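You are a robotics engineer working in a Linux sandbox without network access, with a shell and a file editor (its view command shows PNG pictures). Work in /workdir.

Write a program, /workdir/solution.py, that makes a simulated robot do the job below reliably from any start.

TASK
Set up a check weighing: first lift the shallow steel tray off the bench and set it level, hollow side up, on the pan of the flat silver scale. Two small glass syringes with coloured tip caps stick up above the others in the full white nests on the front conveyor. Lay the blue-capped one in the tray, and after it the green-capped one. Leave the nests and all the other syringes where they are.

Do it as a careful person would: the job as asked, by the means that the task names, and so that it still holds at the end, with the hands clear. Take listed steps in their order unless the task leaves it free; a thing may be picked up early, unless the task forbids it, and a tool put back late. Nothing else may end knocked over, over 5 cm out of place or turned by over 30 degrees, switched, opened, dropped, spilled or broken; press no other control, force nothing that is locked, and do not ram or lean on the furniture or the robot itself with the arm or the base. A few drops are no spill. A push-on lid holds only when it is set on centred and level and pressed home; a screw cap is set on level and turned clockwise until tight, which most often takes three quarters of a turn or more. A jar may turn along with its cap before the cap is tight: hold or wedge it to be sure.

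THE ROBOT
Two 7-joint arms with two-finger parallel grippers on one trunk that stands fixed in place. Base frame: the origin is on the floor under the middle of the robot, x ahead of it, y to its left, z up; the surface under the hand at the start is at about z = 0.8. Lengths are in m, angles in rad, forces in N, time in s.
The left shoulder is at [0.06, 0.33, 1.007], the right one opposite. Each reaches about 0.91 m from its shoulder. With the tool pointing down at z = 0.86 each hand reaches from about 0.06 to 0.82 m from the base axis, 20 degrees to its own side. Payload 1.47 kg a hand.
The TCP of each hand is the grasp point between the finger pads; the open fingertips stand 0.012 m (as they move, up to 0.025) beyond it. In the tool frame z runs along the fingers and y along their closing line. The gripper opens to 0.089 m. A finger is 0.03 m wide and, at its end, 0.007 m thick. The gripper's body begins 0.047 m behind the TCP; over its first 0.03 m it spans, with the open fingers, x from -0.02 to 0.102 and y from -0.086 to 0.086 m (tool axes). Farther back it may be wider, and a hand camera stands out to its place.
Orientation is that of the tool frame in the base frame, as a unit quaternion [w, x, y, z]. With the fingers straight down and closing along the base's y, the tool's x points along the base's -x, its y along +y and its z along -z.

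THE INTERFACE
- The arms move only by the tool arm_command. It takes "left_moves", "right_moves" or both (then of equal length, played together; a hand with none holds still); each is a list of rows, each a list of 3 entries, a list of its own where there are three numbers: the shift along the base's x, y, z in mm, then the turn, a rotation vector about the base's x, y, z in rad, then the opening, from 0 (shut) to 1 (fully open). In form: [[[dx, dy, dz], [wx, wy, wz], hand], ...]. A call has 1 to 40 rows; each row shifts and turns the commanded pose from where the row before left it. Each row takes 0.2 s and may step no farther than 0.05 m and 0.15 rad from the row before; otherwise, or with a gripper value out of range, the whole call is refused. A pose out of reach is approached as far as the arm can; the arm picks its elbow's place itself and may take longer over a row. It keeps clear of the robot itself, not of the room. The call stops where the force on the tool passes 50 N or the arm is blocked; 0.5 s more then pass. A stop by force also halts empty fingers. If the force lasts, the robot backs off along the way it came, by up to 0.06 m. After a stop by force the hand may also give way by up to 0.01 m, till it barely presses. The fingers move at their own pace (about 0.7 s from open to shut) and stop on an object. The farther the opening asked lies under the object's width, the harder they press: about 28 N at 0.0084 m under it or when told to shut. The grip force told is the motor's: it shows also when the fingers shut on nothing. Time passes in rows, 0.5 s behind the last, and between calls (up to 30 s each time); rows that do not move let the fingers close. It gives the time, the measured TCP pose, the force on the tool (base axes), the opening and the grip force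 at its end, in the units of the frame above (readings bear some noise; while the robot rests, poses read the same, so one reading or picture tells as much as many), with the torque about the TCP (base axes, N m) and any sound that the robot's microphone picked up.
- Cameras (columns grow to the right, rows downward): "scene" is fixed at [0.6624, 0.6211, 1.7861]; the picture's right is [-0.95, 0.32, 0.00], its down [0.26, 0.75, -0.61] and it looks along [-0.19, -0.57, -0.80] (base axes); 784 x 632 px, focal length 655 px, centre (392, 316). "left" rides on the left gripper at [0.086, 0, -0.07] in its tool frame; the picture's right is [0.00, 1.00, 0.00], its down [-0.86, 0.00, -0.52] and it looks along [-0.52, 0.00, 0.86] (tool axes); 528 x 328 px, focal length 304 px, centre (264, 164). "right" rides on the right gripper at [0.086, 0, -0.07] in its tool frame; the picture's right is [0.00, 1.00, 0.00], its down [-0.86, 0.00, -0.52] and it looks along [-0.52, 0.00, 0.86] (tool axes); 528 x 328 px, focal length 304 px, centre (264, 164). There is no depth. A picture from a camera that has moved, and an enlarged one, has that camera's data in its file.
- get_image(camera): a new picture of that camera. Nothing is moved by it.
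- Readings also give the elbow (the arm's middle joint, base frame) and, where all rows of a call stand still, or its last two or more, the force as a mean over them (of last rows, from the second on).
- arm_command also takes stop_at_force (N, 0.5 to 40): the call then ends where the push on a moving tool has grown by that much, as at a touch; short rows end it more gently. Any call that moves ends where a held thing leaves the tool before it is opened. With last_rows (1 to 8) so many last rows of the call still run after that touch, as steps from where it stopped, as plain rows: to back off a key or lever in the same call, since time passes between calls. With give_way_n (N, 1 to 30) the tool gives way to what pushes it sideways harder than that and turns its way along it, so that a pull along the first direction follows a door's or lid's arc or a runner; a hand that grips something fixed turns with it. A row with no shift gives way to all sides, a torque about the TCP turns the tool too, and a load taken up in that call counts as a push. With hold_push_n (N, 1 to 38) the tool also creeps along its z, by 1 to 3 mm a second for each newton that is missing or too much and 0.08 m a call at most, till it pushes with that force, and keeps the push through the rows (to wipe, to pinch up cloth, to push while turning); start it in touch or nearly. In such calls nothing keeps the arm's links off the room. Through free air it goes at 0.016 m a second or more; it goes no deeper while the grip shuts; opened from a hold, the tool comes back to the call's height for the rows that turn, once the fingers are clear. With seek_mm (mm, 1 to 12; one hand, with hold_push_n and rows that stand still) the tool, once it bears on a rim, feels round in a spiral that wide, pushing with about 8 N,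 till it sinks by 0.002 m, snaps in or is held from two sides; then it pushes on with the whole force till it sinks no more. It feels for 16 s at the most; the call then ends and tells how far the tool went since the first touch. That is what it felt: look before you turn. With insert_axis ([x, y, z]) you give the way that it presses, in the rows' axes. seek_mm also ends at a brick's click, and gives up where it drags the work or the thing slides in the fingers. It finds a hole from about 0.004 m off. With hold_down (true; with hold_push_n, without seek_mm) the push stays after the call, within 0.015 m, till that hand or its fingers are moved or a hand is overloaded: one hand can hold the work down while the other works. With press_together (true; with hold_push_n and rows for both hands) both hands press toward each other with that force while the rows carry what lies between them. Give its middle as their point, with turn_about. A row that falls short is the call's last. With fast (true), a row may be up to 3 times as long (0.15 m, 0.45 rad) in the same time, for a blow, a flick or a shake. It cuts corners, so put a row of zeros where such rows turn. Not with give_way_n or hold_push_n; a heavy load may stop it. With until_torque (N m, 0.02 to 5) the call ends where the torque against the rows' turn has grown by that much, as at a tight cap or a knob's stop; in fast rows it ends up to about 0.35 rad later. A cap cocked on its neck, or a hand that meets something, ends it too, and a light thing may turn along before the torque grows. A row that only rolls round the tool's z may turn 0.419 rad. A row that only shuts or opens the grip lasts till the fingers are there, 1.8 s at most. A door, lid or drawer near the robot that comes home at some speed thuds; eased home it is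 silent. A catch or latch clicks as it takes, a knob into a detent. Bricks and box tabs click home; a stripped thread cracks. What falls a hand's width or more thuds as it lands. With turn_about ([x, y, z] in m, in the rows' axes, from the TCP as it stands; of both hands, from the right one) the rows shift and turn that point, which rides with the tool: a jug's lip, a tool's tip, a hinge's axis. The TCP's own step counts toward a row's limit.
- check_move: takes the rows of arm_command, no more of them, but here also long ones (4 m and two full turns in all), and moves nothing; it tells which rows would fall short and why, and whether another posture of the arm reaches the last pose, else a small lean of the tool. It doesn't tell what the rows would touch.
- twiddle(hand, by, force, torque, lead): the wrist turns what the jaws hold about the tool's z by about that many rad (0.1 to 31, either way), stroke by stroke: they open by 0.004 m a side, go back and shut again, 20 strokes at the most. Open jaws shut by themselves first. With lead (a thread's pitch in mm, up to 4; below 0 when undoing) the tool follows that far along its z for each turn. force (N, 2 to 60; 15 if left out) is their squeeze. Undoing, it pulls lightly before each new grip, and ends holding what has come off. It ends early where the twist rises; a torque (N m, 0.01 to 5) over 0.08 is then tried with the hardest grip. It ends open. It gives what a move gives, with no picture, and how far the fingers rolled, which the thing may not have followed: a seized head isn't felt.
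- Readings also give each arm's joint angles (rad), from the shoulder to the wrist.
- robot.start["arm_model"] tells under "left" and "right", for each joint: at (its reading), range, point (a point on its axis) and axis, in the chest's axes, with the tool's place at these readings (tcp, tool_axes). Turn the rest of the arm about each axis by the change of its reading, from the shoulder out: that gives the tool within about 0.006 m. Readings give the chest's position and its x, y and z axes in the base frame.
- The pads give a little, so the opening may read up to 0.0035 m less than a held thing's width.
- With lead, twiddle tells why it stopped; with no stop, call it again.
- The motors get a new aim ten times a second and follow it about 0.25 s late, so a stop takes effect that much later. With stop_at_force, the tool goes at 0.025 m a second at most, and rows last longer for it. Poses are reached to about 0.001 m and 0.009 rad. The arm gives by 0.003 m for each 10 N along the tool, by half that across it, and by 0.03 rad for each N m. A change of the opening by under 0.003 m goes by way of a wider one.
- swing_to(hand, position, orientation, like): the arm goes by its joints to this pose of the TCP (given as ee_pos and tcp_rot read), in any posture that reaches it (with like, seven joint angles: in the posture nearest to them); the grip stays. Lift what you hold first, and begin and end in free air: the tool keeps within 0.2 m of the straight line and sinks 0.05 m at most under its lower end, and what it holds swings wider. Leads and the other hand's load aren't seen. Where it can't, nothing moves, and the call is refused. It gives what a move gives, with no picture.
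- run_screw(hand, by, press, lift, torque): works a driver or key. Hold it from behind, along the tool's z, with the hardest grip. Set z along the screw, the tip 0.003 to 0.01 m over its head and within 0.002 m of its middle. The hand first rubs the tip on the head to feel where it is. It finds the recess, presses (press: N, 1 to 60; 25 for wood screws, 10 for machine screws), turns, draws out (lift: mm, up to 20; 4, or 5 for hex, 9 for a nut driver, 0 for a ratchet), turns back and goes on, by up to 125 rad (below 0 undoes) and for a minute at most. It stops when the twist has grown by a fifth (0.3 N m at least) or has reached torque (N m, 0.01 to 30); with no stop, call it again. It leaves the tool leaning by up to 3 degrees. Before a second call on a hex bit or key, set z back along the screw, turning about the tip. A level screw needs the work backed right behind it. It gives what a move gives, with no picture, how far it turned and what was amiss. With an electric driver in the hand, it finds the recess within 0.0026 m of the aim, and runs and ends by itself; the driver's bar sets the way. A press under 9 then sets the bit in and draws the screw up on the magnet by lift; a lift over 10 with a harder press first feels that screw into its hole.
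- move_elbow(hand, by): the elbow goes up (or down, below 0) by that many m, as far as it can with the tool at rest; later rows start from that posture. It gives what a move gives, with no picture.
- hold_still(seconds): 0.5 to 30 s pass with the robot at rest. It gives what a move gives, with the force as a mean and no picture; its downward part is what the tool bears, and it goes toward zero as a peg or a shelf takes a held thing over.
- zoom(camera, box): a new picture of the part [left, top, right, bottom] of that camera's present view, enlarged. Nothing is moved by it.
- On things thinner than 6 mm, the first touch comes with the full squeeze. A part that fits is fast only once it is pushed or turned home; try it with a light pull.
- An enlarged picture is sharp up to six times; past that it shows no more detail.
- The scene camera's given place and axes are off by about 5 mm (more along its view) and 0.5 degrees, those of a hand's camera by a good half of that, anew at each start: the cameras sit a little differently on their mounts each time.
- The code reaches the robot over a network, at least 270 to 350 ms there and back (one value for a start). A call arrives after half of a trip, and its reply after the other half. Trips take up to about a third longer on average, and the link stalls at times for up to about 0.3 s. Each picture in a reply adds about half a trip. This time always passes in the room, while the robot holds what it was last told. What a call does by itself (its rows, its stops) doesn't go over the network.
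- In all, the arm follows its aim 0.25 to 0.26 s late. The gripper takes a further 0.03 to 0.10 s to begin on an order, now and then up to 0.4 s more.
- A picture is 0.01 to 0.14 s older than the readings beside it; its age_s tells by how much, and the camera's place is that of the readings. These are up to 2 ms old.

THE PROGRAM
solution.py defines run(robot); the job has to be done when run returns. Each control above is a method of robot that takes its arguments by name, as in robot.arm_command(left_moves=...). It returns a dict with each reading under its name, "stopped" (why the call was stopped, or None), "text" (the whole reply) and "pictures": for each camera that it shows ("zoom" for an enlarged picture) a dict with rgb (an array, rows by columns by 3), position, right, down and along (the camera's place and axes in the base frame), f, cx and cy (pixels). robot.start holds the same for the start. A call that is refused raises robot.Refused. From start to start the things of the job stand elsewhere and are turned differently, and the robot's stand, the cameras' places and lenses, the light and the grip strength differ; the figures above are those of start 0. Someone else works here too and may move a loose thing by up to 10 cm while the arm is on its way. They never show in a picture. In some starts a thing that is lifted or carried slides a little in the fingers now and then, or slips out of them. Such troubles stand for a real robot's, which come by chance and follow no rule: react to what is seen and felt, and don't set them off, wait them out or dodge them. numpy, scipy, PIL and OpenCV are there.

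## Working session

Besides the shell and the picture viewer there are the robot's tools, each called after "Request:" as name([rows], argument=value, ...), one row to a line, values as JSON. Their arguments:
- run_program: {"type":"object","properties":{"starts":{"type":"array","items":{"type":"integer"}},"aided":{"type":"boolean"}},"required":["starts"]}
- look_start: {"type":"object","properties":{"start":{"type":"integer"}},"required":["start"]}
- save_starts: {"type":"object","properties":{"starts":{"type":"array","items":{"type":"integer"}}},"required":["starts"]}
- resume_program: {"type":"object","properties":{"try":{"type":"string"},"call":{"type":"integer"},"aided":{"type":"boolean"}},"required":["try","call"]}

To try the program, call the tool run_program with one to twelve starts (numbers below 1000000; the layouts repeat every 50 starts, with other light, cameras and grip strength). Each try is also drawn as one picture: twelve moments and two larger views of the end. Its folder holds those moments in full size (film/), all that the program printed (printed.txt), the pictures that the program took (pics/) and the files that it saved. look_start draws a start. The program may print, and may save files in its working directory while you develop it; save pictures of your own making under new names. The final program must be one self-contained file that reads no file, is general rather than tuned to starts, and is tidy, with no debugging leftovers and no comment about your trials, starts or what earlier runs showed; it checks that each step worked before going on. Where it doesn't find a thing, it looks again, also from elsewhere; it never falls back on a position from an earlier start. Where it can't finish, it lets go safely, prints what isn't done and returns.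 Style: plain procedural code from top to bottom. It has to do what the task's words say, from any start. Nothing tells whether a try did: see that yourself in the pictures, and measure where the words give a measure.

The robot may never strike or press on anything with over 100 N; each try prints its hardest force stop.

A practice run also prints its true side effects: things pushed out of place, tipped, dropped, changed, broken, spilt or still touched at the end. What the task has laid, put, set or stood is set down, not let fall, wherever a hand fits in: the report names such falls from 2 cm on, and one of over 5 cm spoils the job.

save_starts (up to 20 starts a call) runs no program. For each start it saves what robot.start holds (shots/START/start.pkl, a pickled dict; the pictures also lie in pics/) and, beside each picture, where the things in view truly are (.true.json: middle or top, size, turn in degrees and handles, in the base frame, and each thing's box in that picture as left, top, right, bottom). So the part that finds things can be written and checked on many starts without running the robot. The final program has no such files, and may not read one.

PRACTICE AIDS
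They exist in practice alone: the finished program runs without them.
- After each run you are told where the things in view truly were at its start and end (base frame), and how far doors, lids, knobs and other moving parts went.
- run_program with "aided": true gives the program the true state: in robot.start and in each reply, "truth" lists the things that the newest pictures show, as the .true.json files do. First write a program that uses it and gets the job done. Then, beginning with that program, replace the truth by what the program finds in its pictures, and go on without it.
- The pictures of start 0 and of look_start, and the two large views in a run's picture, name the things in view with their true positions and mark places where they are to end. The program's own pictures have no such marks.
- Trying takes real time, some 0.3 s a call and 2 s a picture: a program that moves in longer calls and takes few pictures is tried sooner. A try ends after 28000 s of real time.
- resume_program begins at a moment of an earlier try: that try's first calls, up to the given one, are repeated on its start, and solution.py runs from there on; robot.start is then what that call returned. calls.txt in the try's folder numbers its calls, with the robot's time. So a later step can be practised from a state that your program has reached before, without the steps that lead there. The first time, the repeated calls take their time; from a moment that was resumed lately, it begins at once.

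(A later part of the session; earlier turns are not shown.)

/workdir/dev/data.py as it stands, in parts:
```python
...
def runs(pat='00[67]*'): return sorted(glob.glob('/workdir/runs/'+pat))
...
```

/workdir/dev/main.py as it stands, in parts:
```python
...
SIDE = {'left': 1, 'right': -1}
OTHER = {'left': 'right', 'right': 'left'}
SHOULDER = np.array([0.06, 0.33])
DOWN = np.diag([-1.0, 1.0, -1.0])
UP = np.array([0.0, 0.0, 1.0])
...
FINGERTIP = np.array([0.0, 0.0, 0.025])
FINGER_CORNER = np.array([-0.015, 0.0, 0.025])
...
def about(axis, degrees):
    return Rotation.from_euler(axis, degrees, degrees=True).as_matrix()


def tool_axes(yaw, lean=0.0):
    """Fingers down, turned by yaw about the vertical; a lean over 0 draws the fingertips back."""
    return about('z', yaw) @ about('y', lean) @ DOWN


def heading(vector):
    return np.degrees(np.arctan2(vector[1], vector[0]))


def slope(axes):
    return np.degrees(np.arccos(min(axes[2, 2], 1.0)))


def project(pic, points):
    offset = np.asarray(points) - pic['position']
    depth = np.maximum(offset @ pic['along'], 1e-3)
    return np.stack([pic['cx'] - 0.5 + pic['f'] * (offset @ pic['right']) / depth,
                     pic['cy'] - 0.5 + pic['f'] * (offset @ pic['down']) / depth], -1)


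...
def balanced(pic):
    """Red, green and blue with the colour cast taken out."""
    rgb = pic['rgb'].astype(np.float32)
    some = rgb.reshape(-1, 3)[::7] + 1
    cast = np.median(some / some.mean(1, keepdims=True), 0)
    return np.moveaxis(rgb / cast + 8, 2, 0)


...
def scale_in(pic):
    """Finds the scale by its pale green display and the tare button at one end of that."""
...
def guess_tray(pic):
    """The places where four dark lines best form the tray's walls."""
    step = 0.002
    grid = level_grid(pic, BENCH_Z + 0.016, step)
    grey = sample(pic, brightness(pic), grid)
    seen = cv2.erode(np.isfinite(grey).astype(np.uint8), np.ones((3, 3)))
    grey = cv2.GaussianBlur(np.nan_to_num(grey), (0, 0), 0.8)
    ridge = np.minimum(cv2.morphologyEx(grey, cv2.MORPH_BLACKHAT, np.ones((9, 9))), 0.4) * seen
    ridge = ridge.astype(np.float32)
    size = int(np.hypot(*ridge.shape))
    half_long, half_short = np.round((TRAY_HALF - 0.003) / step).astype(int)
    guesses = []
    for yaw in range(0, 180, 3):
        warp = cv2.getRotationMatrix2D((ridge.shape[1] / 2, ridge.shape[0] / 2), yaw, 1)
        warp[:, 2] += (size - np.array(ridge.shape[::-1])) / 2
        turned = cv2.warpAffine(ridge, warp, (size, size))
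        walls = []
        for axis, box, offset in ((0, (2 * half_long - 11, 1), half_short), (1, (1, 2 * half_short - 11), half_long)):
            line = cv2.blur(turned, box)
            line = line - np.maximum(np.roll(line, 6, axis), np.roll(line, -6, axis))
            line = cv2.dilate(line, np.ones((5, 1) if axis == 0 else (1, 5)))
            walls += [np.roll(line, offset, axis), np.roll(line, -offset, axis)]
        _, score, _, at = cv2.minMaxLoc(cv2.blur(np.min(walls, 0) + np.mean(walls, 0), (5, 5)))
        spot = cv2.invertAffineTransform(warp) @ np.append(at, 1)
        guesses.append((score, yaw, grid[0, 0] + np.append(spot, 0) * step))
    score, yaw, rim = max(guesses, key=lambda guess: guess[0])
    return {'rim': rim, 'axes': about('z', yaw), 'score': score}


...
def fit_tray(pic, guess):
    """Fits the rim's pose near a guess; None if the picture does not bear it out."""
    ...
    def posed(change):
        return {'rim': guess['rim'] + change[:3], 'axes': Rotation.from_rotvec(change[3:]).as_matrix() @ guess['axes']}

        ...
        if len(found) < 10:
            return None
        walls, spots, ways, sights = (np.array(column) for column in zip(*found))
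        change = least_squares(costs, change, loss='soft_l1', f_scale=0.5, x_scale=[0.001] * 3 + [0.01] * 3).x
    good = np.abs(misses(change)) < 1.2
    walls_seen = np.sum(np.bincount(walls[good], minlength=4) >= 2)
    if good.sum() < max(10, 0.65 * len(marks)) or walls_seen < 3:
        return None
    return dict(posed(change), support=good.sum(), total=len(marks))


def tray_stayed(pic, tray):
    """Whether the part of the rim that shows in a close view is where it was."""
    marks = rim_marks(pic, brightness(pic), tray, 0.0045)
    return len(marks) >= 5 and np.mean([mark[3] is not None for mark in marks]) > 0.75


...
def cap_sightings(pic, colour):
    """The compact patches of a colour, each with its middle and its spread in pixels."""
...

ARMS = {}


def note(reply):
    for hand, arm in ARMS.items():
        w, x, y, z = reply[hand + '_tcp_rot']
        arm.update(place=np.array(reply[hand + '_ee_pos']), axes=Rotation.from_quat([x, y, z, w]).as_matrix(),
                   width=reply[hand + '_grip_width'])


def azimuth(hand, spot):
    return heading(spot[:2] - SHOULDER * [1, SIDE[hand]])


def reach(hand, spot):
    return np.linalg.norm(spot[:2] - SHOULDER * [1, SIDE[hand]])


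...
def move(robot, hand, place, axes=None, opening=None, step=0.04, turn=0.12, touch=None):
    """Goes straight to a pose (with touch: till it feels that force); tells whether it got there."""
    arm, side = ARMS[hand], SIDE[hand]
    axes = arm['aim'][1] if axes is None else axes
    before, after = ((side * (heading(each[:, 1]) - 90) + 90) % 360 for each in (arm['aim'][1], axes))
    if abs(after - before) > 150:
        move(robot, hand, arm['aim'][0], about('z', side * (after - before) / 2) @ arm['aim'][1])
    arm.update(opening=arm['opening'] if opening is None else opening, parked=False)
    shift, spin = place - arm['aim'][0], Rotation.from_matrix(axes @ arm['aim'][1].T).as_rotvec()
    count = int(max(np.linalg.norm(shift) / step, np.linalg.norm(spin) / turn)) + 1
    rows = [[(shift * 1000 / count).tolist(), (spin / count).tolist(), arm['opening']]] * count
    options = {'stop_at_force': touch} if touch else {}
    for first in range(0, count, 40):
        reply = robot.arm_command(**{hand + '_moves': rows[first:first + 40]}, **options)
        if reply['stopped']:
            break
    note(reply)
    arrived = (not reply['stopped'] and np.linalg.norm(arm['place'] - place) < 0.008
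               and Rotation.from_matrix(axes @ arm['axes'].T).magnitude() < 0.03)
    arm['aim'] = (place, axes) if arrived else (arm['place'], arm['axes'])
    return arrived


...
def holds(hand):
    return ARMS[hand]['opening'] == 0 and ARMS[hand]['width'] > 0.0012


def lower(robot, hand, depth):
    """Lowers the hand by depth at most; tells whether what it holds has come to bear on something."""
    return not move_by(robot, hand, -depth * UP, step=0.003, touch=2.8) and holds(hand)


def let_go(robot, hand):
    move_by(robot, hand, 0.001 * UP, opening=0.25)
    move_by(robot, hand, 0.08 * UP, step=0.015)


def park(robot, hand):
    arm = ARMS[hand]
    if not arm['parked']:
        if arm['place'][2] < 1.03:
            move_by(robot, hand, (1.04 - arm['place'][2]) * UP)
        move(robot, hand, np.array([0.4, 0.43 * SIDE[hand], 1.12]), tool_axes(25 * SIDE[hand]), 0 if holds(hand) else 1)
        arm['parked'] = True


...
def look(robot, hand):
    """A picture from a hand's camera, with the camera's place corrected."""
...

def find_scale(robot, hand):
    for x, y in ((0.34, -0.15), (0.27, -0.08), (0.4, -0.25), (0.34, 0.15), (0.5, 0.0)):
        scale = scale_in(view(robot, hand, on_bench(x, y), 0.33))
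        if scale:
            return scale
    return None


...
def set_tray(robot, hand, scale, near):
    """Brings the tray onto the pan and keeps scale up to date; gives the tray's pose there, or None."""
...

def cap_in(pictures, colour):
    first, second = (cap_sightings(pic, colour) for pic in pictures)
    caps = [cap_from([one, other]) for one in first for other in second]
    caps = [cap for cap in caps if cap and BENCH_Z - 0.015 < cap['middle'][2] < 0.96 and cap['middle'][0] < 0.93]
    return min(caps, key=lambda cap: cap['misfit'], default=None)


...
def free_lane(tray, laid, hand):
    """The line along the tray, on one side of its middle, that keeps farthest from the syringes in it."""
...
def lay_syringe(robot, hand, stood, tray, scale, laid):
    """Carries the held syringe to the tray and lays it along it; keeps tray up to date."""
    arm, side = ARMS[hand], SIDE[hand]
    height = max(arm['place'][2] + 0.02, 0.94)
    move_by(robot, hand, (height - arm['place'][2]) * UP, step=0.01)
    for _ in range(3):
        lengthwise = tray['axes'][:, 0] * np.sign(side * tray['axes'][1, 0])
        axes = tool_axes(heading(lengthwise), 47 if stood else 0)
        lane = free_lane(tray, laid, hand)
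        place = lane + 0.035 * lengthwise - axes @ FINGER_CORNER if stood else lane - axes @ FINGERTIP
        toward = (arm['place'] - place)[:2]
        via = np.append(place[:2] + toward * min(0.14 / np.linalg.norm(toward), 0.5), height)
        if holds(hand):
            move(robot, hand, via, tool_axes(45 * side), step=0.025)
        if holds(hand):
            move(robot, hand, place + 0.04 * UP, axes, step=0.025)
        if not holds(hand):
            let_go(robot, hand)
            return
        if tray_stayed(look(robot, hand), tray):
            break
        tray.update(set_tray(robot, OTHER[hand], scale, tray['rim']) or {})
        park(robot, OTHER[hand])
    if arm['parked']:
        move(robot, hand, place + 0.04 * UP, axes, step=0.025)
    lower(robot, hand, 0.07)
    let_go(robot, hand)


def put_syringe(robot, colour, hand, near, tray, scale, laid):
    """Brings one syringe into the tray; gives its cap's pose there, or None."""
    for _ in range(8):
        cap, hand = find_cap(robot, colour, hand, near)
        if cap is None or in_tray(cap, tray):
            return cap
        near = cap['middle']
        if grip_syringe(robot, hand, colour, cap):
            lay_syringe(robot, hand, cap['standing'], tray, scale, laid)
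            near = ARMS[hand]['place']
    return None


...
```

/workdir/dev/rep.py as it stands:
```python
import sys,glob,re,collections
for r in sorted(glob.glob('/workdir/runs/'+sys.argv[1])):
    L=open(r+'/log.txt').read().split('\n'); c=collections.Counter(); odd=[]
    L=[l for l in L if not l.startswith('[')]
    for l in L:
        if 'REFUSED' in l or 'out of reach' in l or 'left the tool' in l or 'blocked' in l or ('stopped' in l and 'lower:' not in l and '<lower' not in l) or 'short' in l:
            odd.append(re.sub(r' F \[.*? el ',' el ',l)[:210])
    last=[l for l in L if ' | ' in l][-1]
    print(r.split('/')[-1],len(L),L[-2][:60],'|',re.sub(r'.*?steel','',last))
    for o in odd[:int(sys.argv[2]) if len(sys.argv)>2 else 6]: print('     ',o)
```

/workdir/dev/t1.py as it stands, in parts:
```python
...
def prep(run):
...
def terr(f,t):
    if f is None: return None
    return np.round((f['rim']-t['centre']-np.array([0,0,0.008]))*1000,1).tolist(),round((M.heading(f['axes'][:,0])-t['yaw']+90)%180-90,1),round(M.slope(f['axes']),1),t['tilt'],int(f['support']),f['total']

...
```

View /tmp/a.png

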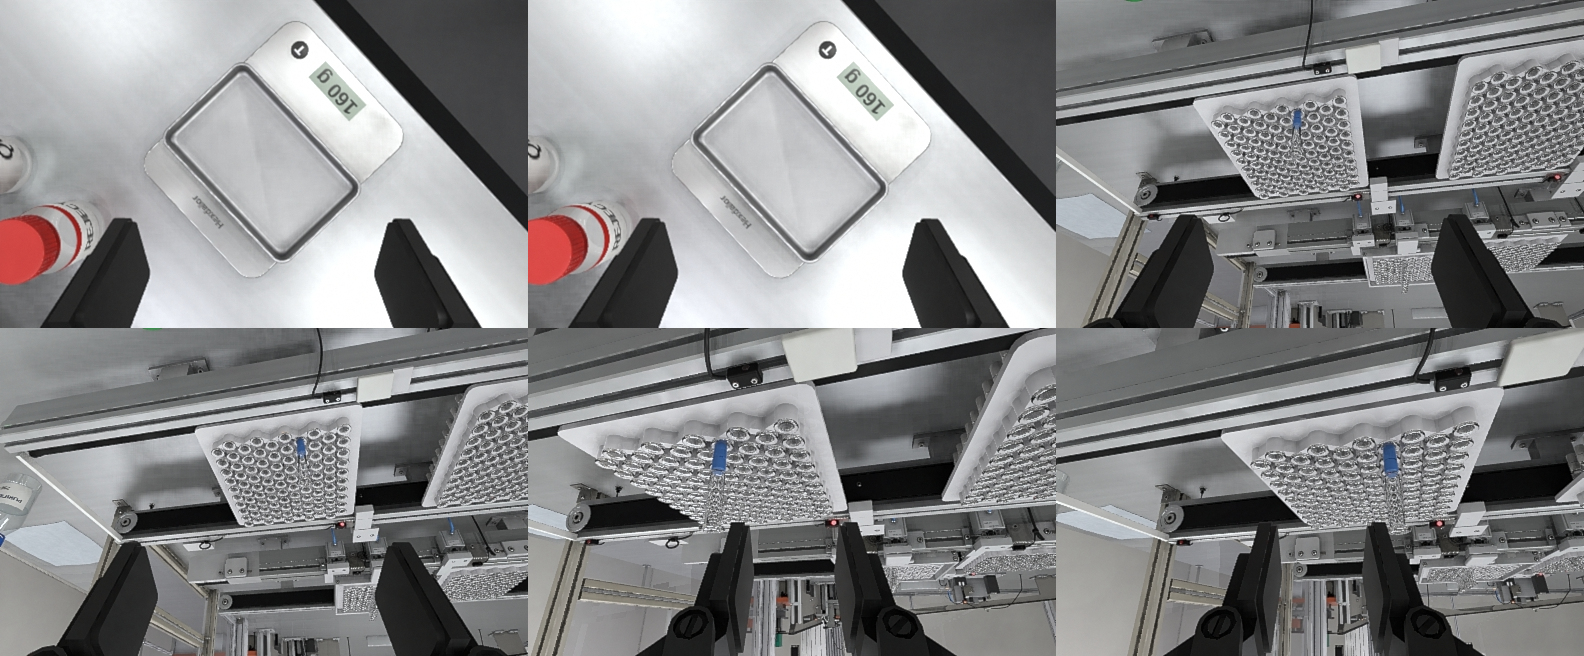

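```bash
cd /workdir/dev && python - <<'EOF'
s=open('main.py').read()
a=s.index("    for _ in range(3):\n        lengthwise = tray"); b=s.index("def put_syringe")
s=s[:a]+'''    for tries_left in (2, 1, 0):
        lengthwise = tray['axes'][:, 0] * np.sign(side * tray['axes'][1, 0])
        axes = tool_axes(heading(lengthwise), 47 if stood else 0)
        lane = free_lane(tray, laid, hand)
        place = lane + 0.035 * lengthwise - axes @ FINGER_CORNER if stood else lane - axes @ FINGERTIP
        toward = (arm['place'] - place)[:2]
        via = np.append(place[:2] + toward * 0.14 / max(np.linalg.norm(toward), 0.28), height)
        for pose in ((via, tool_axes(45 * side)), (place + 0.04 * UP, axes)):
            if holds(hand):
                move(robot, hand, *pose, step=0.025)
        if holds(hand) and (not tries_left or tray_stayed(look(robot, hand), tray)):
            lower(robot, hand, 0.07)
            if not tries_left or tray_stayed(look(robot, hand), tray):
                break
        if not holds(hand):
            break
        tray.update(set_tray(robot, OTHER[hand], scale, tray['rim']) or {})
        park(robot, OTHER[hand])
    let_go(robot, hand)


'''+s[b:]
s=s.replace("    return dict(posed(change), support=good.sum(), total=len(marks))\n","    return posed(change)\n")
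s=s.replace('''"""The places where four dark lines best form the tray's walls."""''','''"""The level pose where four dark lines best form the tray's walls, with a score."""''')
s=s.replace('''def note(reply):
''','''def note(reply):
    """Keeps each hand's measured pose and opening from a reply."""
''')
s=s.replace('''def azimuth(hand, spot):
    return heading(spot[:2] - SHOULDER * [1, SIDE[hand]])


def reach(hand, spot):
    return np.linalg.norm(spot[:2] - SHOULDER * [1, SIDE[hand]])
''','''def azimuth(hand, spot):
    return heading(spot[:2] - SHOULDER[hand])


def reach(hand, spot):
    return np.linalg.norm(spot[:2] - SHOULDER[hand])
''').replace("SHOULDER = np.array([0.06, 0.33])","SHOULDER = {'left': np.array([0.06, 0.33]), 'right': np.array([0.06, -0.33])}")
s=s.replace('''    before, after = ((side''','''    # A wide turn goes in two halves, so that the wrist takes the way that is within its range.
    before, after = ((side''')
s=s.replace('''        move(robot, hand, np.array([0.4, 0.43 * SIDE[hand], 1.12]), tool_axes(25 * SIDE[hand]), 0 if holds(hand) else 1)
''','''        place, axes = np.array([0.4, 0.43 * SIDE[hand], 1.12]), tool_axes(25 * SIDE[hand])
        move(robot, hand, place, axes, 0 if holds(hand) else 1)
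''').replace('''def park(robot, hand):
''','''def park(robot, hand):
    """Takes a hand up and out to its own side."""
''')
s=s.replace('''def let_go(robot, hand):
''','''def let_go(robot, hand):
    """Opens the fingers a little and lifts them clear."""
''')
s=s.replace('''def find_scale(robot, hand):
''','''def find_scale(robot, hand):
    """Looks over the bench from one place after another till the scale shows."""
''')
s=s.replace('''def cap_in(pictures, colour):
''','''def cap_in(pictures, colour):
    """The cap of a colour that two pictures agree on best, or None."""
''')
s=s.replace("ARMS = {}\n","ARMS = {}  # for each hand: its measured pose and width, its aim, and its camera's correction\n")
open('main.py','w').write(s)
s=open('t1.py').read().replace(",int(f['support']),f['total']","")
open('t1.py','w').write(s)
EOF
awk 'length>120' main.py; python -m pyflakes main.py 2>&1 | head; cd .. && cat dev/main.py dev/spy.py > solution.py && python -c "import ast;ast.parse(open('solution.py').read())"
```

```text
python3.13: No module named pyflakes
```

Request:
run_program(starts=[59,61,71,77,79,80,81,83], aided=true)

```text
start 59: the program ran to its end; ended at 139 s after 86 calls; force stops 0; side effects: none; picture: runs/015_start59/film.png
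truly, at the start (base frame, m): steel tray middle [0.318, 0.063, 0.809], turned 77.0 degrees; check scale pan top [0.378, -0.2, 0.818], turned -90.0 degrees; blue capped syringe middle [0.741, -0.259, 0.948], turned -90.0 degrees; green capped syringe middle [0.741, 0.084, 0.948], turned -90.0 degrees; front left syringe nest middle [0.826, 0.024, 0.906], turned -90.0 degrees; front right syringe nest middle [0.826, -0.285, 0.906], turned -90.0 degrees; check scale middle [0.36, -0.2, 0.809], turned -90.0 degrees; check scale tare button middle [0.274, -0.255, 0.819], slid to -0.0 (shut 0.0, open 0.002); red pot lid middle [0.565, -0.28, 0.879], turned -90.0 degrees; grey capped syringe middle [0.575, 0.145, 0.837], turned -90.0 degrees; reject pot middle [0.565, -0.28, 0.841], turned -90.0 degrees; green pot lid middle [0.575, -0.38, 0.879], turned -90.0 degrees; blue sample rack middle [0.575, 0.17, 0.817], turned -90.0 degrees; quality sample pot middle [0.575, -0.38, 0.841], turned -90.0 degrees; syringe middle [0.733, 0.102, 0.884], turned -90.0 degrees; syringe middle [0.733, 0.067, 0.884], turned -90.0 degrees
truly, at the end (base frame, m): steel tray middle [0.377, -0.202, 0.827], turned 91.0 degrees; check scale pan top [0.378, -0.2, 0.818], turned -90.0 degrees; blue capped syringe middle [0.354, -0.234, 0.828], turned -178.0 degrees; green capped syringe middle [0.392, -0.174, 0.828], turned 0.0 degrees; front left syringe nest middle [0.826, 0.024, 0.906], turned -90.0 degrees; front right syringe nest middle [0.826, -0.285, 0.906], turned -90.0 degrees; green pot lid middle [0.575, -0.38, 0.879], turned -90.0 degrees; green start button middle [0.53, 0.568, 0.86], slid to -0.0 (shut 0.0, open 0.004); red pot lid middle [0.565, -0.28, 0.879], turned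 -90.0 degrees; quality sample pot middle [0.575, -0.38, 0.841], turned -90.0 degrees; leak tester lid middle [0.576, 0.64, 0.914], turned to -0.0 degrees (shut 0.0, open 105.0); pre-inked stamp middle [0.435, 0.62, 0.833], turned -84.0 degrees; reject pot middle [0.565, -0.28, 0.841], turned -90.0 degrees; check scale tare button middle [0.274, -0.255, 0.819], slid to -0.0 (shut 0.0, open 0.002); red emergency stop button middle [0.407, -0.745, 0.907], slid to 0.0 (shut 0.0, open 0.007); check scale middle [0.36, -0.2, 0.809], turned -90.0 degrees
truly, parts that move: check scale tare button slides from 0 (shut) to 2 (open) mm: -0 at the start, -0 to -0 on the way, -0 at the end; red emergency stop button slides from 0 (shut) to 7 (open) mm: 0 at the start, 0 to 0 on the way, 0 at the end; green start button slides from 0 (shut) to 4 (open) mm: -0 at the start, -0 to -0 on the way, -0 at the end; leak tester lid turns from 0 (shut) to 105 (open) degrees: -0 at the start, -0 to -0 on the way, -0 at the end
Done: the tray is on the pan with both syringes in it.

start 61: the program ran to its end; ended at 148 s after 86 calls; force stops 0; side effects: none; picture: runs/015_start61/film.png
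truly, at the start (base frame, m): steel tray middle [0.387, 0.169, 0.809], turned 77.0 degrees; check scale pan top [0.428, -0.2, 0.818], turned -90.0 degrees; blue capped syringe middle [0.791, -0.259, 0.948], turned -90.0 degrees; green capped syringe middle [0.791, 0.084, 0.948], turned -90.0 degrees; front left syringe nest middle [0.876, 0.024, 0.906], turned -90.0 degrees; front right syringe nest middle [0.876, -0.285, 0.906], turned -90.0 degrees; grey capped syringe middle [0.625, 0.145, 0.837], turned -90.0 degrees; check scale tare button middle [0.324, -0.255, 0.819], slid to -0.0 (shut 0.0, open 0.002); blue sample rack middle [0.625, 0.17, 0.817], turned -90.0 degrees; check scale middle [0.41, -0.2, 0.809], turned -90.0 degrees; red pot lid middle [0.615, -0.28, 0.879], turned -90.0 degrees
truly, at the end (base frame, m): steel tray middle [0.429, -0.201, 0.827], turned 90.0 degrees; check scale pan top [0.428, -0.2, 0.818], turned -90.0 degrees; blue capped syringe middle [0.415, -0.232, 0.828], turned -178.0 degrees; green capped syringe middle [0.453, -0.175, 0.828], turned -3.0 degrees; front left syringe nest middle [0.876, 0.024, 0.906], turned -90.0 degrees; front right syringe nest middle [0.876, -0.285, 0.906], turned -90.0 degrees; green pot lid middle [0.625, -0.38, 0.879], turned -90.0 degrees; red pot lid middle [0.615, -0.28, 0.879], turned -90.0 degrees; check scale tare button middle [0.324, -0.255, 0.819], slid to -0.0 (shut 0.0, open 0.002); quality sample pot middle [0.625, -0.38, 0.841], turned -90.0 degrees; red emergency stop button middle [0.457, -0.745, 0.907], slid to 0.0 (shut 0.0, open 0.007); check scale middle [0.41, -0.2, 0.809], turned -90.0 degrees; reject pot middle [0.615, -0.28, 0.841], turned -90.0 degrees; row lifter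 switch middle [0.362, -0.745, 0.888], turned to 45.0 degrees (shut -45.0, open 45.0)
truly, parts that move: check scale tare button slides from 0 (shut) to 2 (open) mm: -0 at the start, -0 to -0 on the way, -0 at the end; red emergency stop button slides from 0 (shut) to 7 (open) mm: 0 at the start, 0 to 0 on the way, 0 at the end; row lifter switch turns from -45 (shut) to 45 (open) degrees: 45 at the start, 45 to 45 on the way, 45 at the end
Done: the tray is on the pan with both syringes in it.

start 71: the program ran to its end; ended at 145 s after 86 calls; force stops 0; side effects: none; picture: runs/015_start71/film.png
truly, at the start (base frame, m): steel tray middle [0.53, 0.06, 0.809], turned 3.0 degrees; check scale pan top [0.428, -0.15, 0.818], turned -90.0 degrees; blue capped syringe middle [0.791, -0.209, 0.948], turned -90.0 degrees; green capped syringe middle [0.791, 0.134, 0.948], turned -90.0 degrees; front left syringe nest middle [0.876, 0.074, 0.906], turned -90.0 degrees; front right syringe nest middle [0.876, -0.235, 0.906], turned -90.0 degrees; check scale tare button middle [0.324, -0.205, 0.819], slid to -0.0 (shut 0.0, open 0.002); check scale middle [0.41, -0.15, 0.809], turned -90.0 degrees; grey capped syringe middle [0.625, 0.195, 0.837], turned -90.0 degrees; red pot lid middle [0.615, -0.23, 0.879], turned -90.0 degrees; blue sample rack middle [0.625, 0.22, 0.817], turned -90.0 degrees; green pot lid middle [0.625, -0.33, 0.879], turned -90.0 degrees; reject pot middle [0.615, -0.23, 0.841], turned -90.0 degrees; quality sample pot middle [0.625, -0.33, 0.841], turned -90.0 degrees
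truly, at the end (base frame, m): steel tray middle [0.427, -0.148, 0.827], turned 90.0 degrees; check scale pan top [0.428, -0.15, 0.818], turned -90.0 degrees; blue capped syringe middle [0.408, -0.179, 0.828], turned -179.0 degrees; green capped syringe middle [0.446, -0.121, 0.828], turned -2.0 degrees; front left syringe nest middle [0.876, 0.074, 0.906], turned -90.0 degrees; front right syringe nest middle [0.876, -0.235, 0.906], turned -90.0 degrees; green pot lid middle [0.625, -0.33, 0.879], turned -90.0 degrees; red emergency stop button middle [0.457, -0.695, 0.907], slid to 0.0 (shut 0.0, open 0.007); row lifter switch middle [0.362, -0.695, 0.888], turned to 45.0 degrees (shut -45.0, open 45.0); green start button middle [0.58, 0.618, 0.86], slid to -0.0 (shut 0.0, open 0.004); quality sample pot middle [0.625, -0.33, 0.841], turned -90.0 degrees; red pot lid middle [0.615, -0.23, 0.879], turned -90.0 degrees; check scale tare button middle [0.324, -0.205, 0.819], slid to -0.0 (shut 0.0, open 0.002); pre-inked stamp middle [0.485, 0.67, 0.833], turned -84.0 degrees; leak tester lid middle [0.626, 0.69, 0.914], turned to -0.0 degrees (shut 0.0, open 105.0); reject pot middle [0.615, -0.23, 0.841], turned -90.0 degrees
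truly, parts that move: check scale tare button slides from 0 (shut) to 2 (open) mm: -0 at the start, -0 to -0 on the way, -0 at the end; green start button slides from 0 (shut) to 4 (open) mm: -0 at the start, -0 to -0 on the way, -0 at the end; leak tester lid turns from 0 (shut) to 105 (open) degrees: -0 at the start, -0 to -0 on the way, -0 at the end; red emergency stop button slides from 0 (shut) to 7 (open) mm: 0 at the start, 0 to 0 on the way, 0 at the end; row lifter switch turns from -45 (shut) to 45 (open) degrees: 45 at the start, 45 to 45 on the way, 45 at the end
Done: the tray is on the pan with both syringes in it.

start 77: the program ran to its end; ended at 139 s after 86 calls; force stops 0; side effects: none; picture: runs/015_start77/film.png
truly, at the start (base frame, m): steel tray middle [0.391, 0.127, 0.809], turned -37.0 degrees; check scale pan top [0.428, -0.15, 0.818], turned -90.0 degrees; blue capped syringe middle [0.791, -0.209, 0.948], turned -90.0 degrees; green capped syringe middle [0.791, 0.134, 0.948], turned -90.0 degrees; front left syringe nest middle [0.876, 0.074, 0.906], turned -90.0 degrees; front right syringe nest middle [0.876, -0.235, 0.906], turned -90.0 degrees; check scale tare button middle [0.324, -0.205, 0.819], slid to -0.0 (shut 0.0, open 0.002); check scale middle [0.41, -0.15, 0.809], turned -90.0 degrees; red pot lid middle [0.615, -0.23, 0.879], turned -90.0 degrees; grey capped syringe middle [0.625, 0.195, 0.837], turned -90.0 degrees; blue sample rack middle [0.625, 0.22, 0.817], turned -90.0 degrees; green pot lid middle [0.625, -0.33, 0.879], turned -90.0 degrees; reject pot middle [0.615, -0.23, 0.841], turned -90.0 degrees
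truly, at the end (base frame, m): steel tray middle [0.428, -0.153, 0.827], turned -91.0 degrees; check scale pan top [0.428, -0.15, 0.818], turned -90.0 degrees; blue capped syringe middle [0.412, -0.179, 0.828], turned -179.0 degrees; green capped syringe middle [0.448, -0.124, 0.828], turned -2.0 degrees; front left syringe nest middle [0.876, 0.074, 0.906], turned -90.0 degrees; front right syringe nest middle [0.876, -0.235, 0.906], turned -90.0 degrees; green pot lid middle [0.625, -0.33, 0.879], turned -90.0 degrees; red emergency stop button middle [0.457, -0.695, 0.907], slid to 0.0 (shut 0.0, open 0.007); row lifter switch middle [0.362, -0.695, 0.888], turned to 45.0 degrees (shut -45.0, open 45.0); green start button middle [0.58, 0.618, 0.86], slid to -0.0 (shut 0.0, open 0.004); quality sample pot middle [0.625, -0.33, 0.841], turned -90.0 degrees; red pot lid middle [0.615, -0.23, 0.879], turned -90.0 degrees; check scale tare button middle [0.324, -0.205, 0.819], slid to -0.0 (shut 0.0, open 0.002); pre-inked stamp middle [0.485, 0.67, 0.833], turned -84.0 degrees; leak tester lid middle [0.626, 0.69, 0.914], turned to -0.0 degrees (shut 0.0, open 105.0); reject pot middle [0.615, -0.23, 0.841], turned -90.0 degrees
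truly, parts that move: check scale tare button slides from 0 (shut) to 2 (open) mm: -0 at the start, -0 to -0 on the way, -0 at the end; red emergency stop button slides from 0 (shut) to 7 (open) mm: 0 at the start, 0 to 0 on the way, 0 at the end; row lifter switch turns from -45 (shut) to 45 (open) degrees: 45 at the start, 45 to 45 on the way, 45 at the end; green start button slides from 0 (shut) to 4 (open) mm: -0 at the start, -0 to -0 on the way, -0 at the end; leak tester lid turns from 0 (shut) to 105 (open) degrees: -0 at the start, -0 to -0 on the way, -0 at the end
Done: the tray is on the pan with both syringes in it.

start 79: the program ran to its end; ended at 171 s after 103 calls; force stops 0; side effects: none; picture: runs/015_start79/film.png
truly, at the start (base frame, m): steel tray middle [0.386, 0.209, 0.809], turned 16.0 degrees; check scale pan top [0.378, -0.15, 0.818], turned -90.0 degrees; blue capped syringe middle [0.741, -0.209, 0.948], turned -90.0 degrees; green capped syringe middle [0.741, 0.134, 0.948], turned -90.0 degrees; front left syringe nest middle [0.826, 0.075, 0.906], turned -90.0 degrees; front right syringe nest middle [0.826, -0.235, 0.906], turned -90.0 degrees; check scale middle [0.36, -0.15, 0.809], turned -90.0 degrees; red pot lid middle [0.565, -0.23, 0.879], turned -90.0 degrees; check scale tare button middle [0.274, -0.205, 0.819], slid to -0.0 (shut 0.0, open 0.002); grey capped syringe middle [0.575, 0.195, 0.837], turned -90.0 degrees; reject pot middle [0.565, -0.23, 0.841], turned -90.0 degrees; blue sample rack middle [0.575, 0.22, 0.817], turned -90.0 degrees; green pot lid middle [0.575, -0.33, 0.879], turned -90.0 degrees; quality sample pot middle [0.575, -0.33, 0.841], turned -90.0 degrees
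truly, at the end (base frame, m): steel tray middle [0.381, -0.15, 0.827], turned 90.0 degrees; check scale pan top [0.378, -0.15, 0.818], turned -90.0 degrees; blue capped syringe middle [0.363, -0.176, 0.828], turned -178.0 degrees; green capped syringe middle [0.402, -0.12, 0.828], turned -2.0 degrees; front left syringe nest middle [0.826, 0.074, 0.906], turned -90.0 degrees; front right syringe nest middle [0.826, -0.235, 0.906], turned -90.0 degrees; green pot lid middle [0.575, -0.33, 0.879], turned -90.0 degrees; red emergency stop button middle [0.407, -0.695, 0.907], slid to 0.0 (shut 0.0, open 0.007); quality sample pot middle [0.575, -0.33, 0.841], turned -90.0 degrees; red pot lid middle [0.565, -0.23, 0.879], turned -90.0 degrees; row lifter switch middle [0.312, -0.695, 0.888], turned to 45.0 degrees (shut -45.0, open 45.0); reject pot middle [0.565, -0.23, 0.841], turned -90.0 degrees; check scale tare button middle [0.274, -0.205, 0.819], slid to -0.0 (shut 0.0, open 0.002); grey capped syringe middle [0.575, 0.195, 0.837], turned -90.0 degrees; blue sample rack middle [0.575, 0.22, 0.817], turned -90.0 degrees; check scale middle [0.36, -0.15, 0.809], turned -90.0 degrees
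truly, parts that move: check scale tare button slides from 0 (shut) to 2 (open) mm: -0 at the start, -0 to -0 on the way, -0 at the end; red emergency stop button slides from 0 (shut) to 7 (open) mm: 0 at the start, 0 to 0 on the way, 0 at the end; row lifter switch turns from -45 (shut) to 45 (open) degrees: 45 at the start, 45 to 45 on the way, 45 at the end
Done: the tray is on the pan with both syringes in it.

start 80: the program ran to its end; ended at 147 s after 86 calls; force stops 0; side effects: none; picture: runs/015_start80/film.png
truly, at the start (base frame, m): steel tray middle [0.388, 0.103, 0.809], turned -153.0 degrees; check scale pan top [0.378, -0.15, 0.818], turned -90.0 degrees; blue capped syringe middle [0.741, -0.209, 0.948], turned -90.0 degrees; green capped syringe middle [0.741, 0.134, 0.948], turned -90.0 degrees; front left syringe nest middle [0.826, 0.074, 0.906], turned -90.0 degrees; front right syringe nest middle [0.826, -0.235, 0.906], turned -90.0 degrees; check scale middle [0.36, -0.15, 0.809], turned -90.0 degrees; check scale tare button middle [0.274, -0.205, 0.819], slid to -0.0 (shut 0.0, open 0.002); red pot lid middle [0.565, -0.23, 0.879], turned -90.0 degrees; reject pot middle [0.565, -0.23, 0.841], turned -90.0 degrees; green pot lid middle [0.575, -0.33, 0.879], turned -90.0 degrees; quality sample pot middle [0.575, -0.33, 0.841], turned -90.0 degrees; grey capped syringe middle [0.575, 0.195, 0.837], turned -90.0 degrees; blue sample rack middle [0.575, 0.22, 0.817], turned -90.0 degrees; syringe middle [0.733, -0.158, 0.884], turned -90.0 degrees; syringe middle [0.733, -0.192, 0.884], turned -90.0 degrees
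truly, at the end (base frame, m): steel tray middle [0.378, -0.15, 0.827], turned -90.0 degrees; check scale pan top [0.378, -0.15, 0.818], turned -90.0 degrees; blue capped syringe middle [0.361, -0.178, 0.828], turned -179.0 degrees; green capped syringe middle [0.396, -0.122, 0.828], turned -3.0 degrees; front left syringe nest middle [0.826, 0.074, 0.906], turned -90.0 degrees; front right syringe nest middle [0.826, -0.235, 0.906], turned -90.0 degrees; green pot lid middle [0.575, -0.33, 0.879], turned -90.0 degrees; red emergency stop button middle [0.407, -0.695, 0.907], slid to 0.0 (shut 0.0, open 0.007); quality sample pot middle [0.575, -0.33, 0.841], turned -90.0 degrees; red pot lid middle [0.565, -0.23, 0.879], turned -90.0 degrees; row lifter switch middle [0.312, -0.695, 0.888], turned to 45.0 degrees (shut -45.0, open 45.0); reject pot middle [0.565, -0.23, 0.841], turned -90.0 degrees; check scale tare button middle [0.274, -0.205, 0.819], slid to -0.0 (shut 0.0, open 0.002); grey capped syringe middle [0.575, 0.195, 0.837], turned -90.0 degrees; blue sample rack middle [0.575, 0.22, 0.817], turned -90.0 degrees; check scale middle [0.36, -0.15, 0.809], turned -90.0 degrees
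truly, parts that move: check scale tare button slides from 0 (shut) to 2 (open) mm: -0 at the start, -0 to -0 on the way, -0 at the end; red emergency stop button slides from 0 (shut) to 7 (open) mm: 0 at the start, 0 to 0 on the way, 0 at the end; row lifter switch turns from -45 (shut) to 45 (open) degrees: 45 at the start, 45 to 45 on the way, 45 at the end
Done: the tray is on the pan with both syringes in it.

start 81: the program ran to its end; ended at 141 s after 86 calls; force stops 0; side effects: none; picture: runs/015_start81/film.png
truly, at the start (base frame, m): steel tray middle [0.396, 0.223, 0.809], turned 133.0 degrees; check scale pan top [0.378, -0.15, 0.818], turned -90.0 degrees; blue capped syringe middle [0.741, -0.209, 0.948], turned -90.0 degrees; green capped syringe middle [0.741, 0.134, 0.948], turned -90.0 degrees; front left syringe nest middle [0.826, 0.074, 0.906], turned -90.0 degrees; front right syringe nest middle [0.826, -0.235, 0.906], turned -90.0 degrees; check scale middle [0.36, -0.15, 0.809], turned -90.0 degrees; check scale tare button middle [0.274, -0.205, 0.819], slid to -0.0 (shut 0.0, open 0.002); red pot lid middle [0.565, -0.23, 0.879], turned -90.0 degrees; grey capped syringe middle [0.575, 0.195, 0.837], turned -90.0 degrees; blue sample rack middle [0.575, 0.22, 0.817], turned -90.0 degrees; reject pot middle [0.565, -0.23, 0.841], turned -90.0 degrees; green pot lid middle [0.575, -0.33, 0.879], turned -90.0 degrees; syringe middle [0.733, 0.152, 0.884], turned -90.0 degrees; quality sample pot middle [0.575, -0.33, 0.841], turned -90.0 degrees; syringe middle [0.733, 0.117, 0.884], turned -90.0 degrees
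truly, at the end (base frame, m): steel tray middle [0.382, -0.149, 0.827], turned 90.0 degrees; check scale pan top [0.378, -0.15, 0.818], turned -90.0 degrees; blue capped syringe middle [0.363, -0.178, 0.828], turned -179.0 degrees; green capped syringe middle [0.398, -0.122, 0.828], turned -2.0 degrees; front left syringe nest middle [0.826, 0.074, 0.906], turned -90.0 degrees; front right syringe nest middle [0.826, -0.235, 0.906], turned -90.0 degrees; green pot lid middle [0.575, -0.33, 0.879], turned -90.0 degrees; red emergency stop button middle [0.407, -0.695, 0.907], slid to 0.0 (shut 0.0, open 0.007); green start button middle [0.53, 0.618, 0.86], slid to -0.0 (shut 0.0, open 0.004); quality sample pot middle [0.575, -0.33, 0.841], turned -90.0 degrees; red pot lid middle [0.565, -0.23, 0.879], turned -90.0 degrees; row lifter switch middle [0.312, -0.695, 0.888], turned to 45.0 degrees (shut -45.0, open 45.0); leak tester lid middle [0.576, 0.69, 0.914], turned to -0.0 degrees (shut 0.0, open 105.0); pre-inked stamp middle [0.435, 0.67, 0.833], turned -84.0 degrees; reject pot middle [0.565, -0.23, 0.841], turned -90.0 degrees; check scale tare button middle [0.274, -0.205, 0.819], slid to -0.0 (shut 0.0, open 0.002)
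truly, parts that move: check scale tare button slides from 0 (shut) to 2 (open) mm: -0 at the start, -0 to -0 on the way, -0 at the end; red emergency stop button slides from 0 (shut) to 7 (open) mm: 0 at the start, 0 to 0 on the way, 0 at the end; row lifter switch turns from -45 (shut) to 45 (open) degrees: 45 at the start, 45 to 45 on the way, 45 at the end; green start button slides from 0 (shut) to 4 (open) mm: -0 at the start, -0 to -0 on the way, -0 at the end; leak tester lid turns from 0 (shut) to 105 (open) degrees: -0 at the start, -0 to -0 on the way, -0 at the end
Done: the tray is on the pan with both syringes in it.

start 83: the program ran to its end; ended at 160 s after 96 calls; force stops 0; side effects: none; picture: runs/015_start83/film.png
truly, at the start (base frame, m): steel tray middle [0.372, 0.078, 0.809], turned 60.0 degrees; check scale pan top [0.378, -0.2, 0.818], turned -90.0 degrees; blue capped syringe middle [0.741, -0.259, 0.948], turned -90.0 degrees; green capped syringe middle [0.741, 0.084, 0.948], turned -90.0 degrees; front left syringe nest middle [0.826, 0.025, 0.906], turned -90.0 degrees; front right syringe nest middle [0.826, -0.285, 0.906], turned -90.0 degrees; check scale middle [0.36, -0.2, 0.809], turned -90.0 degrees; check scale tare button middle [0.274, -0.255, 0.819], slid to -0.0 (shut 0.0, open 0.002); grey capped syringe middle [0.575, 0.145, 0.837], turned -90.0 degrees; red pot lid middle [0.565, -0.28, 0.879], turned -90.0 degrees; blue sample rack middle [0.575, 0.17, 0.817], turned -90.0 degrees; reject pot middle [0.565, -0.28, 0.841], turned -90.0 degrees; green pot lid middle [0.575, -0.38, 0.879], turned -90.0 degrees; syringe middle [0.733, 0.102, 0.884], turned -90.0 degrees; syringe middle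 [0.733, 0.068, 0.884], turned -90.0 degrees; syringe middle [0.733, 0.033, 0.884], turned -90.0 degrees
truly, at the end (base frame, m): steel tray middle [0.377, -0.2, 0.827], turned 90.0 degrees; check scale pan top [0.378, -0.2, 0.818], turned -90.0 degrees; blue capped syringe middle [0.356, -0.228, 0.828], turned -179.0 degrees; green capped syringe middle [0.399, -0.172, 0.828], turned -1.0 degrees; front left syringe nest middle [0.826, 0.024, 0.906], turned -90.0 degrees; front right syringe nest middle [0.826, -0.285, 0.906], turned -90.0 degrees; green pot lid middle [0.575, -0.38, 0.879], turned -90.0 degrees; red pot lid middle [0.565, -0.28, 0.879], turned -90.0 degrees; quality sample pot middle [0.575, -0.38, 0.841], turned -90.0 degrees; reject pot middle [0.565, -0.28, 0.841], turned -90.0 degrees; check scale tare button middle [0.274, -0.255, 0.819], slid to -0.0 (shut 0.0, open 0.002); red emergency stop button middle [0.407, -0.745, 0.907], slid to 0.0 (shut 0.0, open 0.007); check scale middle [0.36, -0.2, 0.809], turned -90.0 degrees; row lifter switch middle [0.312, -0.745, 0.888], turned to 45.0 degrees (shut -45.0, open 45.0); syringe middle [0.733, -0.345, 0.884], turned -90.0 degrees; syringe middle [0.743, -0.362, 0.884], turned -90.0 degrees
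truly, parts that move: check scale tare button slides from 0 (shut) to 2 (open) mm: -0 at the start, -0 to -0 on the way, -0 at the end; red emergency stop button slides from 0 (shut) to 7 (open) mm: 0 at the start, 0 to 0 on the way, 0 at the end; row lifter switch turns from -45 (shut) to 45 (open) degrees: 45 at the start, 45 to 45 on the way, 45 at the end
Done: the tray is on the pan with both syringes in it.
```

```bash
cd /workdir/dev && python rep.py '015_start79' && python rep.py '015_start83' && cat > t12.py <<'EOF'
from t1 import *
import collections
from multiprocessing import Pool
rng=np.random.default_rng(0)
def pert(p,k):
    im=p['rgb'].astype(np.float32)
    if k=='dark': im*=0.6
    if k=='bright': im*=1.2
    if k=='warm': im*=[1.08,1,0.9]
    if k=='cool': im*=[0.9,1,1.08]
    if k=='green': im*=[0.95,1.05,0.95]
    if k=='magenta': im*=[1.04,0.94,1.04]
    if k=='blur': im=cv2.GaussianBlur(im,(0,0),1.0)
    if k=='noise': im+=rng.normal(0,6,im.shape)
    if k=='pale': im=im.mean(2,keepdims=True)*0.25+im*0.75
    return dict(p,rgb=np.clip(im,0,255).astype(np.uint8))
K=['none','dark','bright','warm','cool','green','magenta','blur','noise','pale']
def one(r):
    L=prep(r); out=[]
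    for k in K:
        for i,e in enumerate(L):
            st=' '.join(e['stack']); T=e['truth']; p=pert(e['pic'],k)
            if 'find_scale' in st and i==0:
                s=M.scale_in(p); out.append((k,'scale',bool(s) and np.linalg.norm((s['middle']-T['check scale']['centre'])[:2])<0.006,r[-7:],e['n']))
            elif 'find_tray' in st and 'view' not in st:
                f=M.fit_tray(p,M.guess_tray(p)); out.append((k,'tray',bool(f) and np.linalg.norm(f['rim']-T['steel tray']['centre']-[0,0,0.008])<0.007 and abs(M.slope(f['axes'])-T['steel tray']['tilt'])<3.5,r[-7:],e['n']))
            elif ('grip_tray' in st or 'lay_syringe' in st) and 'steel tray' in T and 'view' not in st and 'find_' not in st:
                t=T['steel tray']
                if t['tilt']==0: out.append((k,'stay',M.tray_stayed(p,dict(rim=np.array(t['centre'])+[0,0,0.008],axes=M.about('z',t['yaw']))),r[-7:],e['n']))
            elif 'stereo_view' in st and not st.startswith(('look','view')+('x',)) or ('stereo_view' in st and ' view:' not in st):
                cols=('blue','green') if 'find_cap' not in st else (('blue',) if e['cam']=='right' else ('green',))
                for c in cols:
                    cap=M.cap_in([pert(L[i-1]['pic'],k),p],c); t=T.get(c+' capped syringe')
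                    out.append((k,c+('S' if t['tilt']<10 else 'L'),bool(cap) and np.linalg.norm(cap['middle']-t['centre'])<0.03 and cap['standing']==(t['tilt']<10),r[-7:],e['n']))
    return out
if __name__=='__main__':
    R=sum(Pool(8).map(one,runs('01[015]*')),[])
    for k in K:
        c=collections.defaultdict(list)
        for x in R:
            if x[0]==k: c[x[1]].append(x)
        print(k.ljust(8),' '.join('%s %d/%d'%(n,sum(bool(x[2]) for x in v),len(v)) for n,v in c.items()))
    print([x[1:] for x in R if x[0]=='none' and not x[2]])
EOF
nproc; time OMP_NUM_THREADS=1 python t12.py
```

```text
015_start79 105 Done: the tray is on the pan with both syringes in it. |  [0.381, -0.15, 0.827] 90.0 0 | blue  [0.363, -0.176, 0.828] -178.0 86 | green [0.402, -0.12, 0.828] -2.0 86
        #18 30.7s arm_c l follow:538<carry_tray:541 [0.3525, 0.1262, 0.8729] el 1.31 stopped in row 11 (left hand): the held thing left the tool; the commanded pose is now the measured one
015_start83 98 Done: the tray is on the pan with both syringes in it. |  [0.377, -0.2, 0.827] 90.0 0 | blue  [0.356, -0.228, 0.828] -179.0 86 | green [0.399, -0.172, 0.828] -1.0 86
2
none     scale 18/18 tray 43/43 stay 124/125 blueS 18/18 blueL 36/36 greenS 19/19 greenL 36/36
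dark     scale 18/18 tray 43/43 stay 124/125 blueS 18/18 blueL 36/36 greenS 19/19 greenL 36/36
bright   scale 18/18 tray 43/43 stay 124/125 blueS 18/18 blueL 36/36 greenS 19/19 greenL 36/36
warm     scale 17/18 tray 43/43 stay 124/125 blueS 18/18 blueL 36/36 greenS 19/19 greenL 36/36
cool     scale 18/18 tray 43/43 stay 124/125 blueS 18/18 blueL 36/36 greenS 19/19 greenL 36/36
green    scale 18/18 tray 43/43 stay 124/125 blueS 18/18 blueL 36/36 greenS 19/19 greenL 36/36
magenta  scale 18/18 tray 43/43 stay 124/125 blueS 18/18 blueL 36/36 greenS 19/19 greenL 36/36
blur     scale 18/18 tray 43/43 stay 124/125 blueS 18/18 blueL 36/36 greenS 19/19 greenL 36/36
noise    scale 18/18 tray 43/43 stay 124/125 blueS 18/18 blueL 36/36 greenS 19/19 greenL 36/36
pale     scale 18/18 tray 43/43 stay 124/125 blueS 18/18 blueL 36/36 greenS 18/19 greenL 36/36
[('stay', False, '_start8', 28)]
real	3m36.803s
user	6m58.656s
sys	0m4.289s
```

```bash
cd /workdir/dev && cat > t13.py <<'EOF'
from t12 import *
for r in runs('01[015]*'):
    L=prep(r); e=L[0]
    s=M.scale_in(pert(e['pic'],'warm'))
    msg='' if s and np.linalg.norm((s['middle']-e['truth']['check scale']['centre'])[:2])<0.006 else ' SCALE %s mean %s'%(s,e['pic']['rgb'].mean((0,1)).round())
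    o=[]
    for c,h in(('blue','right'),('green','left')):
        e=[e for e in L if e['cam']==h and 'find_cap' in ' '.join(e['stack'])][0]
        t=e['truth'][c+' capped syringe']; uv=M.project(e['pic'],np.array(t['centre'])-[0,0,0.022])
        s=min(M.cap_sightings(e['pic'],c),key=lambda s:np.linalg.norm(s['pixel']-uv)); u,v=np.round(s['pixel']).astype(int)
        b=M.balanced(e['pic'])[:,v-2:v+3,u-1:u+2].mean((1,2))
        o.append('%s r/g %.2f g/b %.2f r/b %.2f n %d'%(c,b[0]/b[1],b[1]/b[2],b[0]/b[2],12*np.sqrt(np.linalg.det(s['spread']))))
    print(r[-7:],o,msg)
EOF
python t13.py
```

```text
_start1 ['blue r/g 0.67 g/b 0.65 r/b 0.44 n 124', 'green r/g 0.58 g/b 1.42 r/b 0.83 n 86'] 
start15 ['blue r/g 0.64 g/b 0.64 r/b 0.41 n 123', 'green r/g 0.57 g/b 1.46 r/b 0.84 n 94']  SCALE None mean [175. 161. 151.]
_start4 ['blue r/g 0.64 g/b 0.66 r/b 0.42 n 119', 'green r/g 0.54 g/b 1.48 r/b 0.80 n 115'] 
_start5 ['blue r/g 0.63 g/b 0.64 r/b 0.40 n 129', 'green r/g 0.57 g/b 1.45 r/b 0.83 n 100'] 
start10 ['blue r/g 0.64 g/b 0.65 r/b 0.41 n 134', 'green r/g 0.56 g/b 1.43 r/b 0.80 n 109'] 
start12 ['blue r/g 0.65 g/b 0.65 r/b 0.42 n 144', 'green r/g 0.58 g/b 1.43 r/b 0.82 n 89'] 
start13 ['blue r/g 0.66 g/b 0.66 r/b 0.43 n 140', 'green r/g 0.55 g/b 1.46 r/b 0.80 n 122'] 
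start16 ['blue r/g 0.68 g/b 0.65 r/b 0.44 n 118', 'green r/g 0.56 g/b 1.46 r/b 0.81 n 111'] 
_start6 ['blue r/g 0.64 g/b 0.65 r/b 0.42 n 118', 'green r/g 0.56 g/b 1.46 r/b 0.81 n 107'] 
_start8 ['blue r/g 0.65 g/b 0.65 r/b 0.42 n 119', 'green r/g 0.56 g/b 1.44 r/b 0.80 n 102'] 
start59 ['blue r/g 0.64 g/b 0.65 r/b 0.42 n 130', 'green r/g 0.56 g/b 1.45 r/b 0.82 n 129'] 
start61 ['blue r/g 0.67 g/b 0.66 r/b 0.45 n 85', 'green r/g 0.56 g/b 1.46 r/b 0.82 n 107'] 
start71 ['blue r/g 0.64 g/b 0.65 r/b 0.42 n 122', 'green r/g 0.56 g/b 1.46 r/b 0.82 n 87'] 
start77 ['blue r/g 0.65 g/b 0.65 r/b 0.42 n 110', 'green r/g 0.57 g/b 1.45 r/b 0.82 n 91'] 
start79 ['blue r/g 0.64 g/b 0.65 r/b 0.42 n 137', 'green r/g 0.57 g/b 1.42 r/b 0.81 n 84'] 
start80 ['blue r/g 0.68 g/b 0.67 r/b 0.46 n 117', 'green r/g 0.58 g/b 1.43 r/b 0.83 n 95'] 
start81 ['blue r/g 0.64 g/b 0.66 r/b 0.42 n 122', 'green r/g 0.55 g/b 1.46 r/b 0.81 n 101'] 
start83 ['blue r/g 0.64 g/b 0.65 r/b 0.42 n 122', 'green r/g 0.54 g/b 1.49 r/b 0.81 n 121'] 
```

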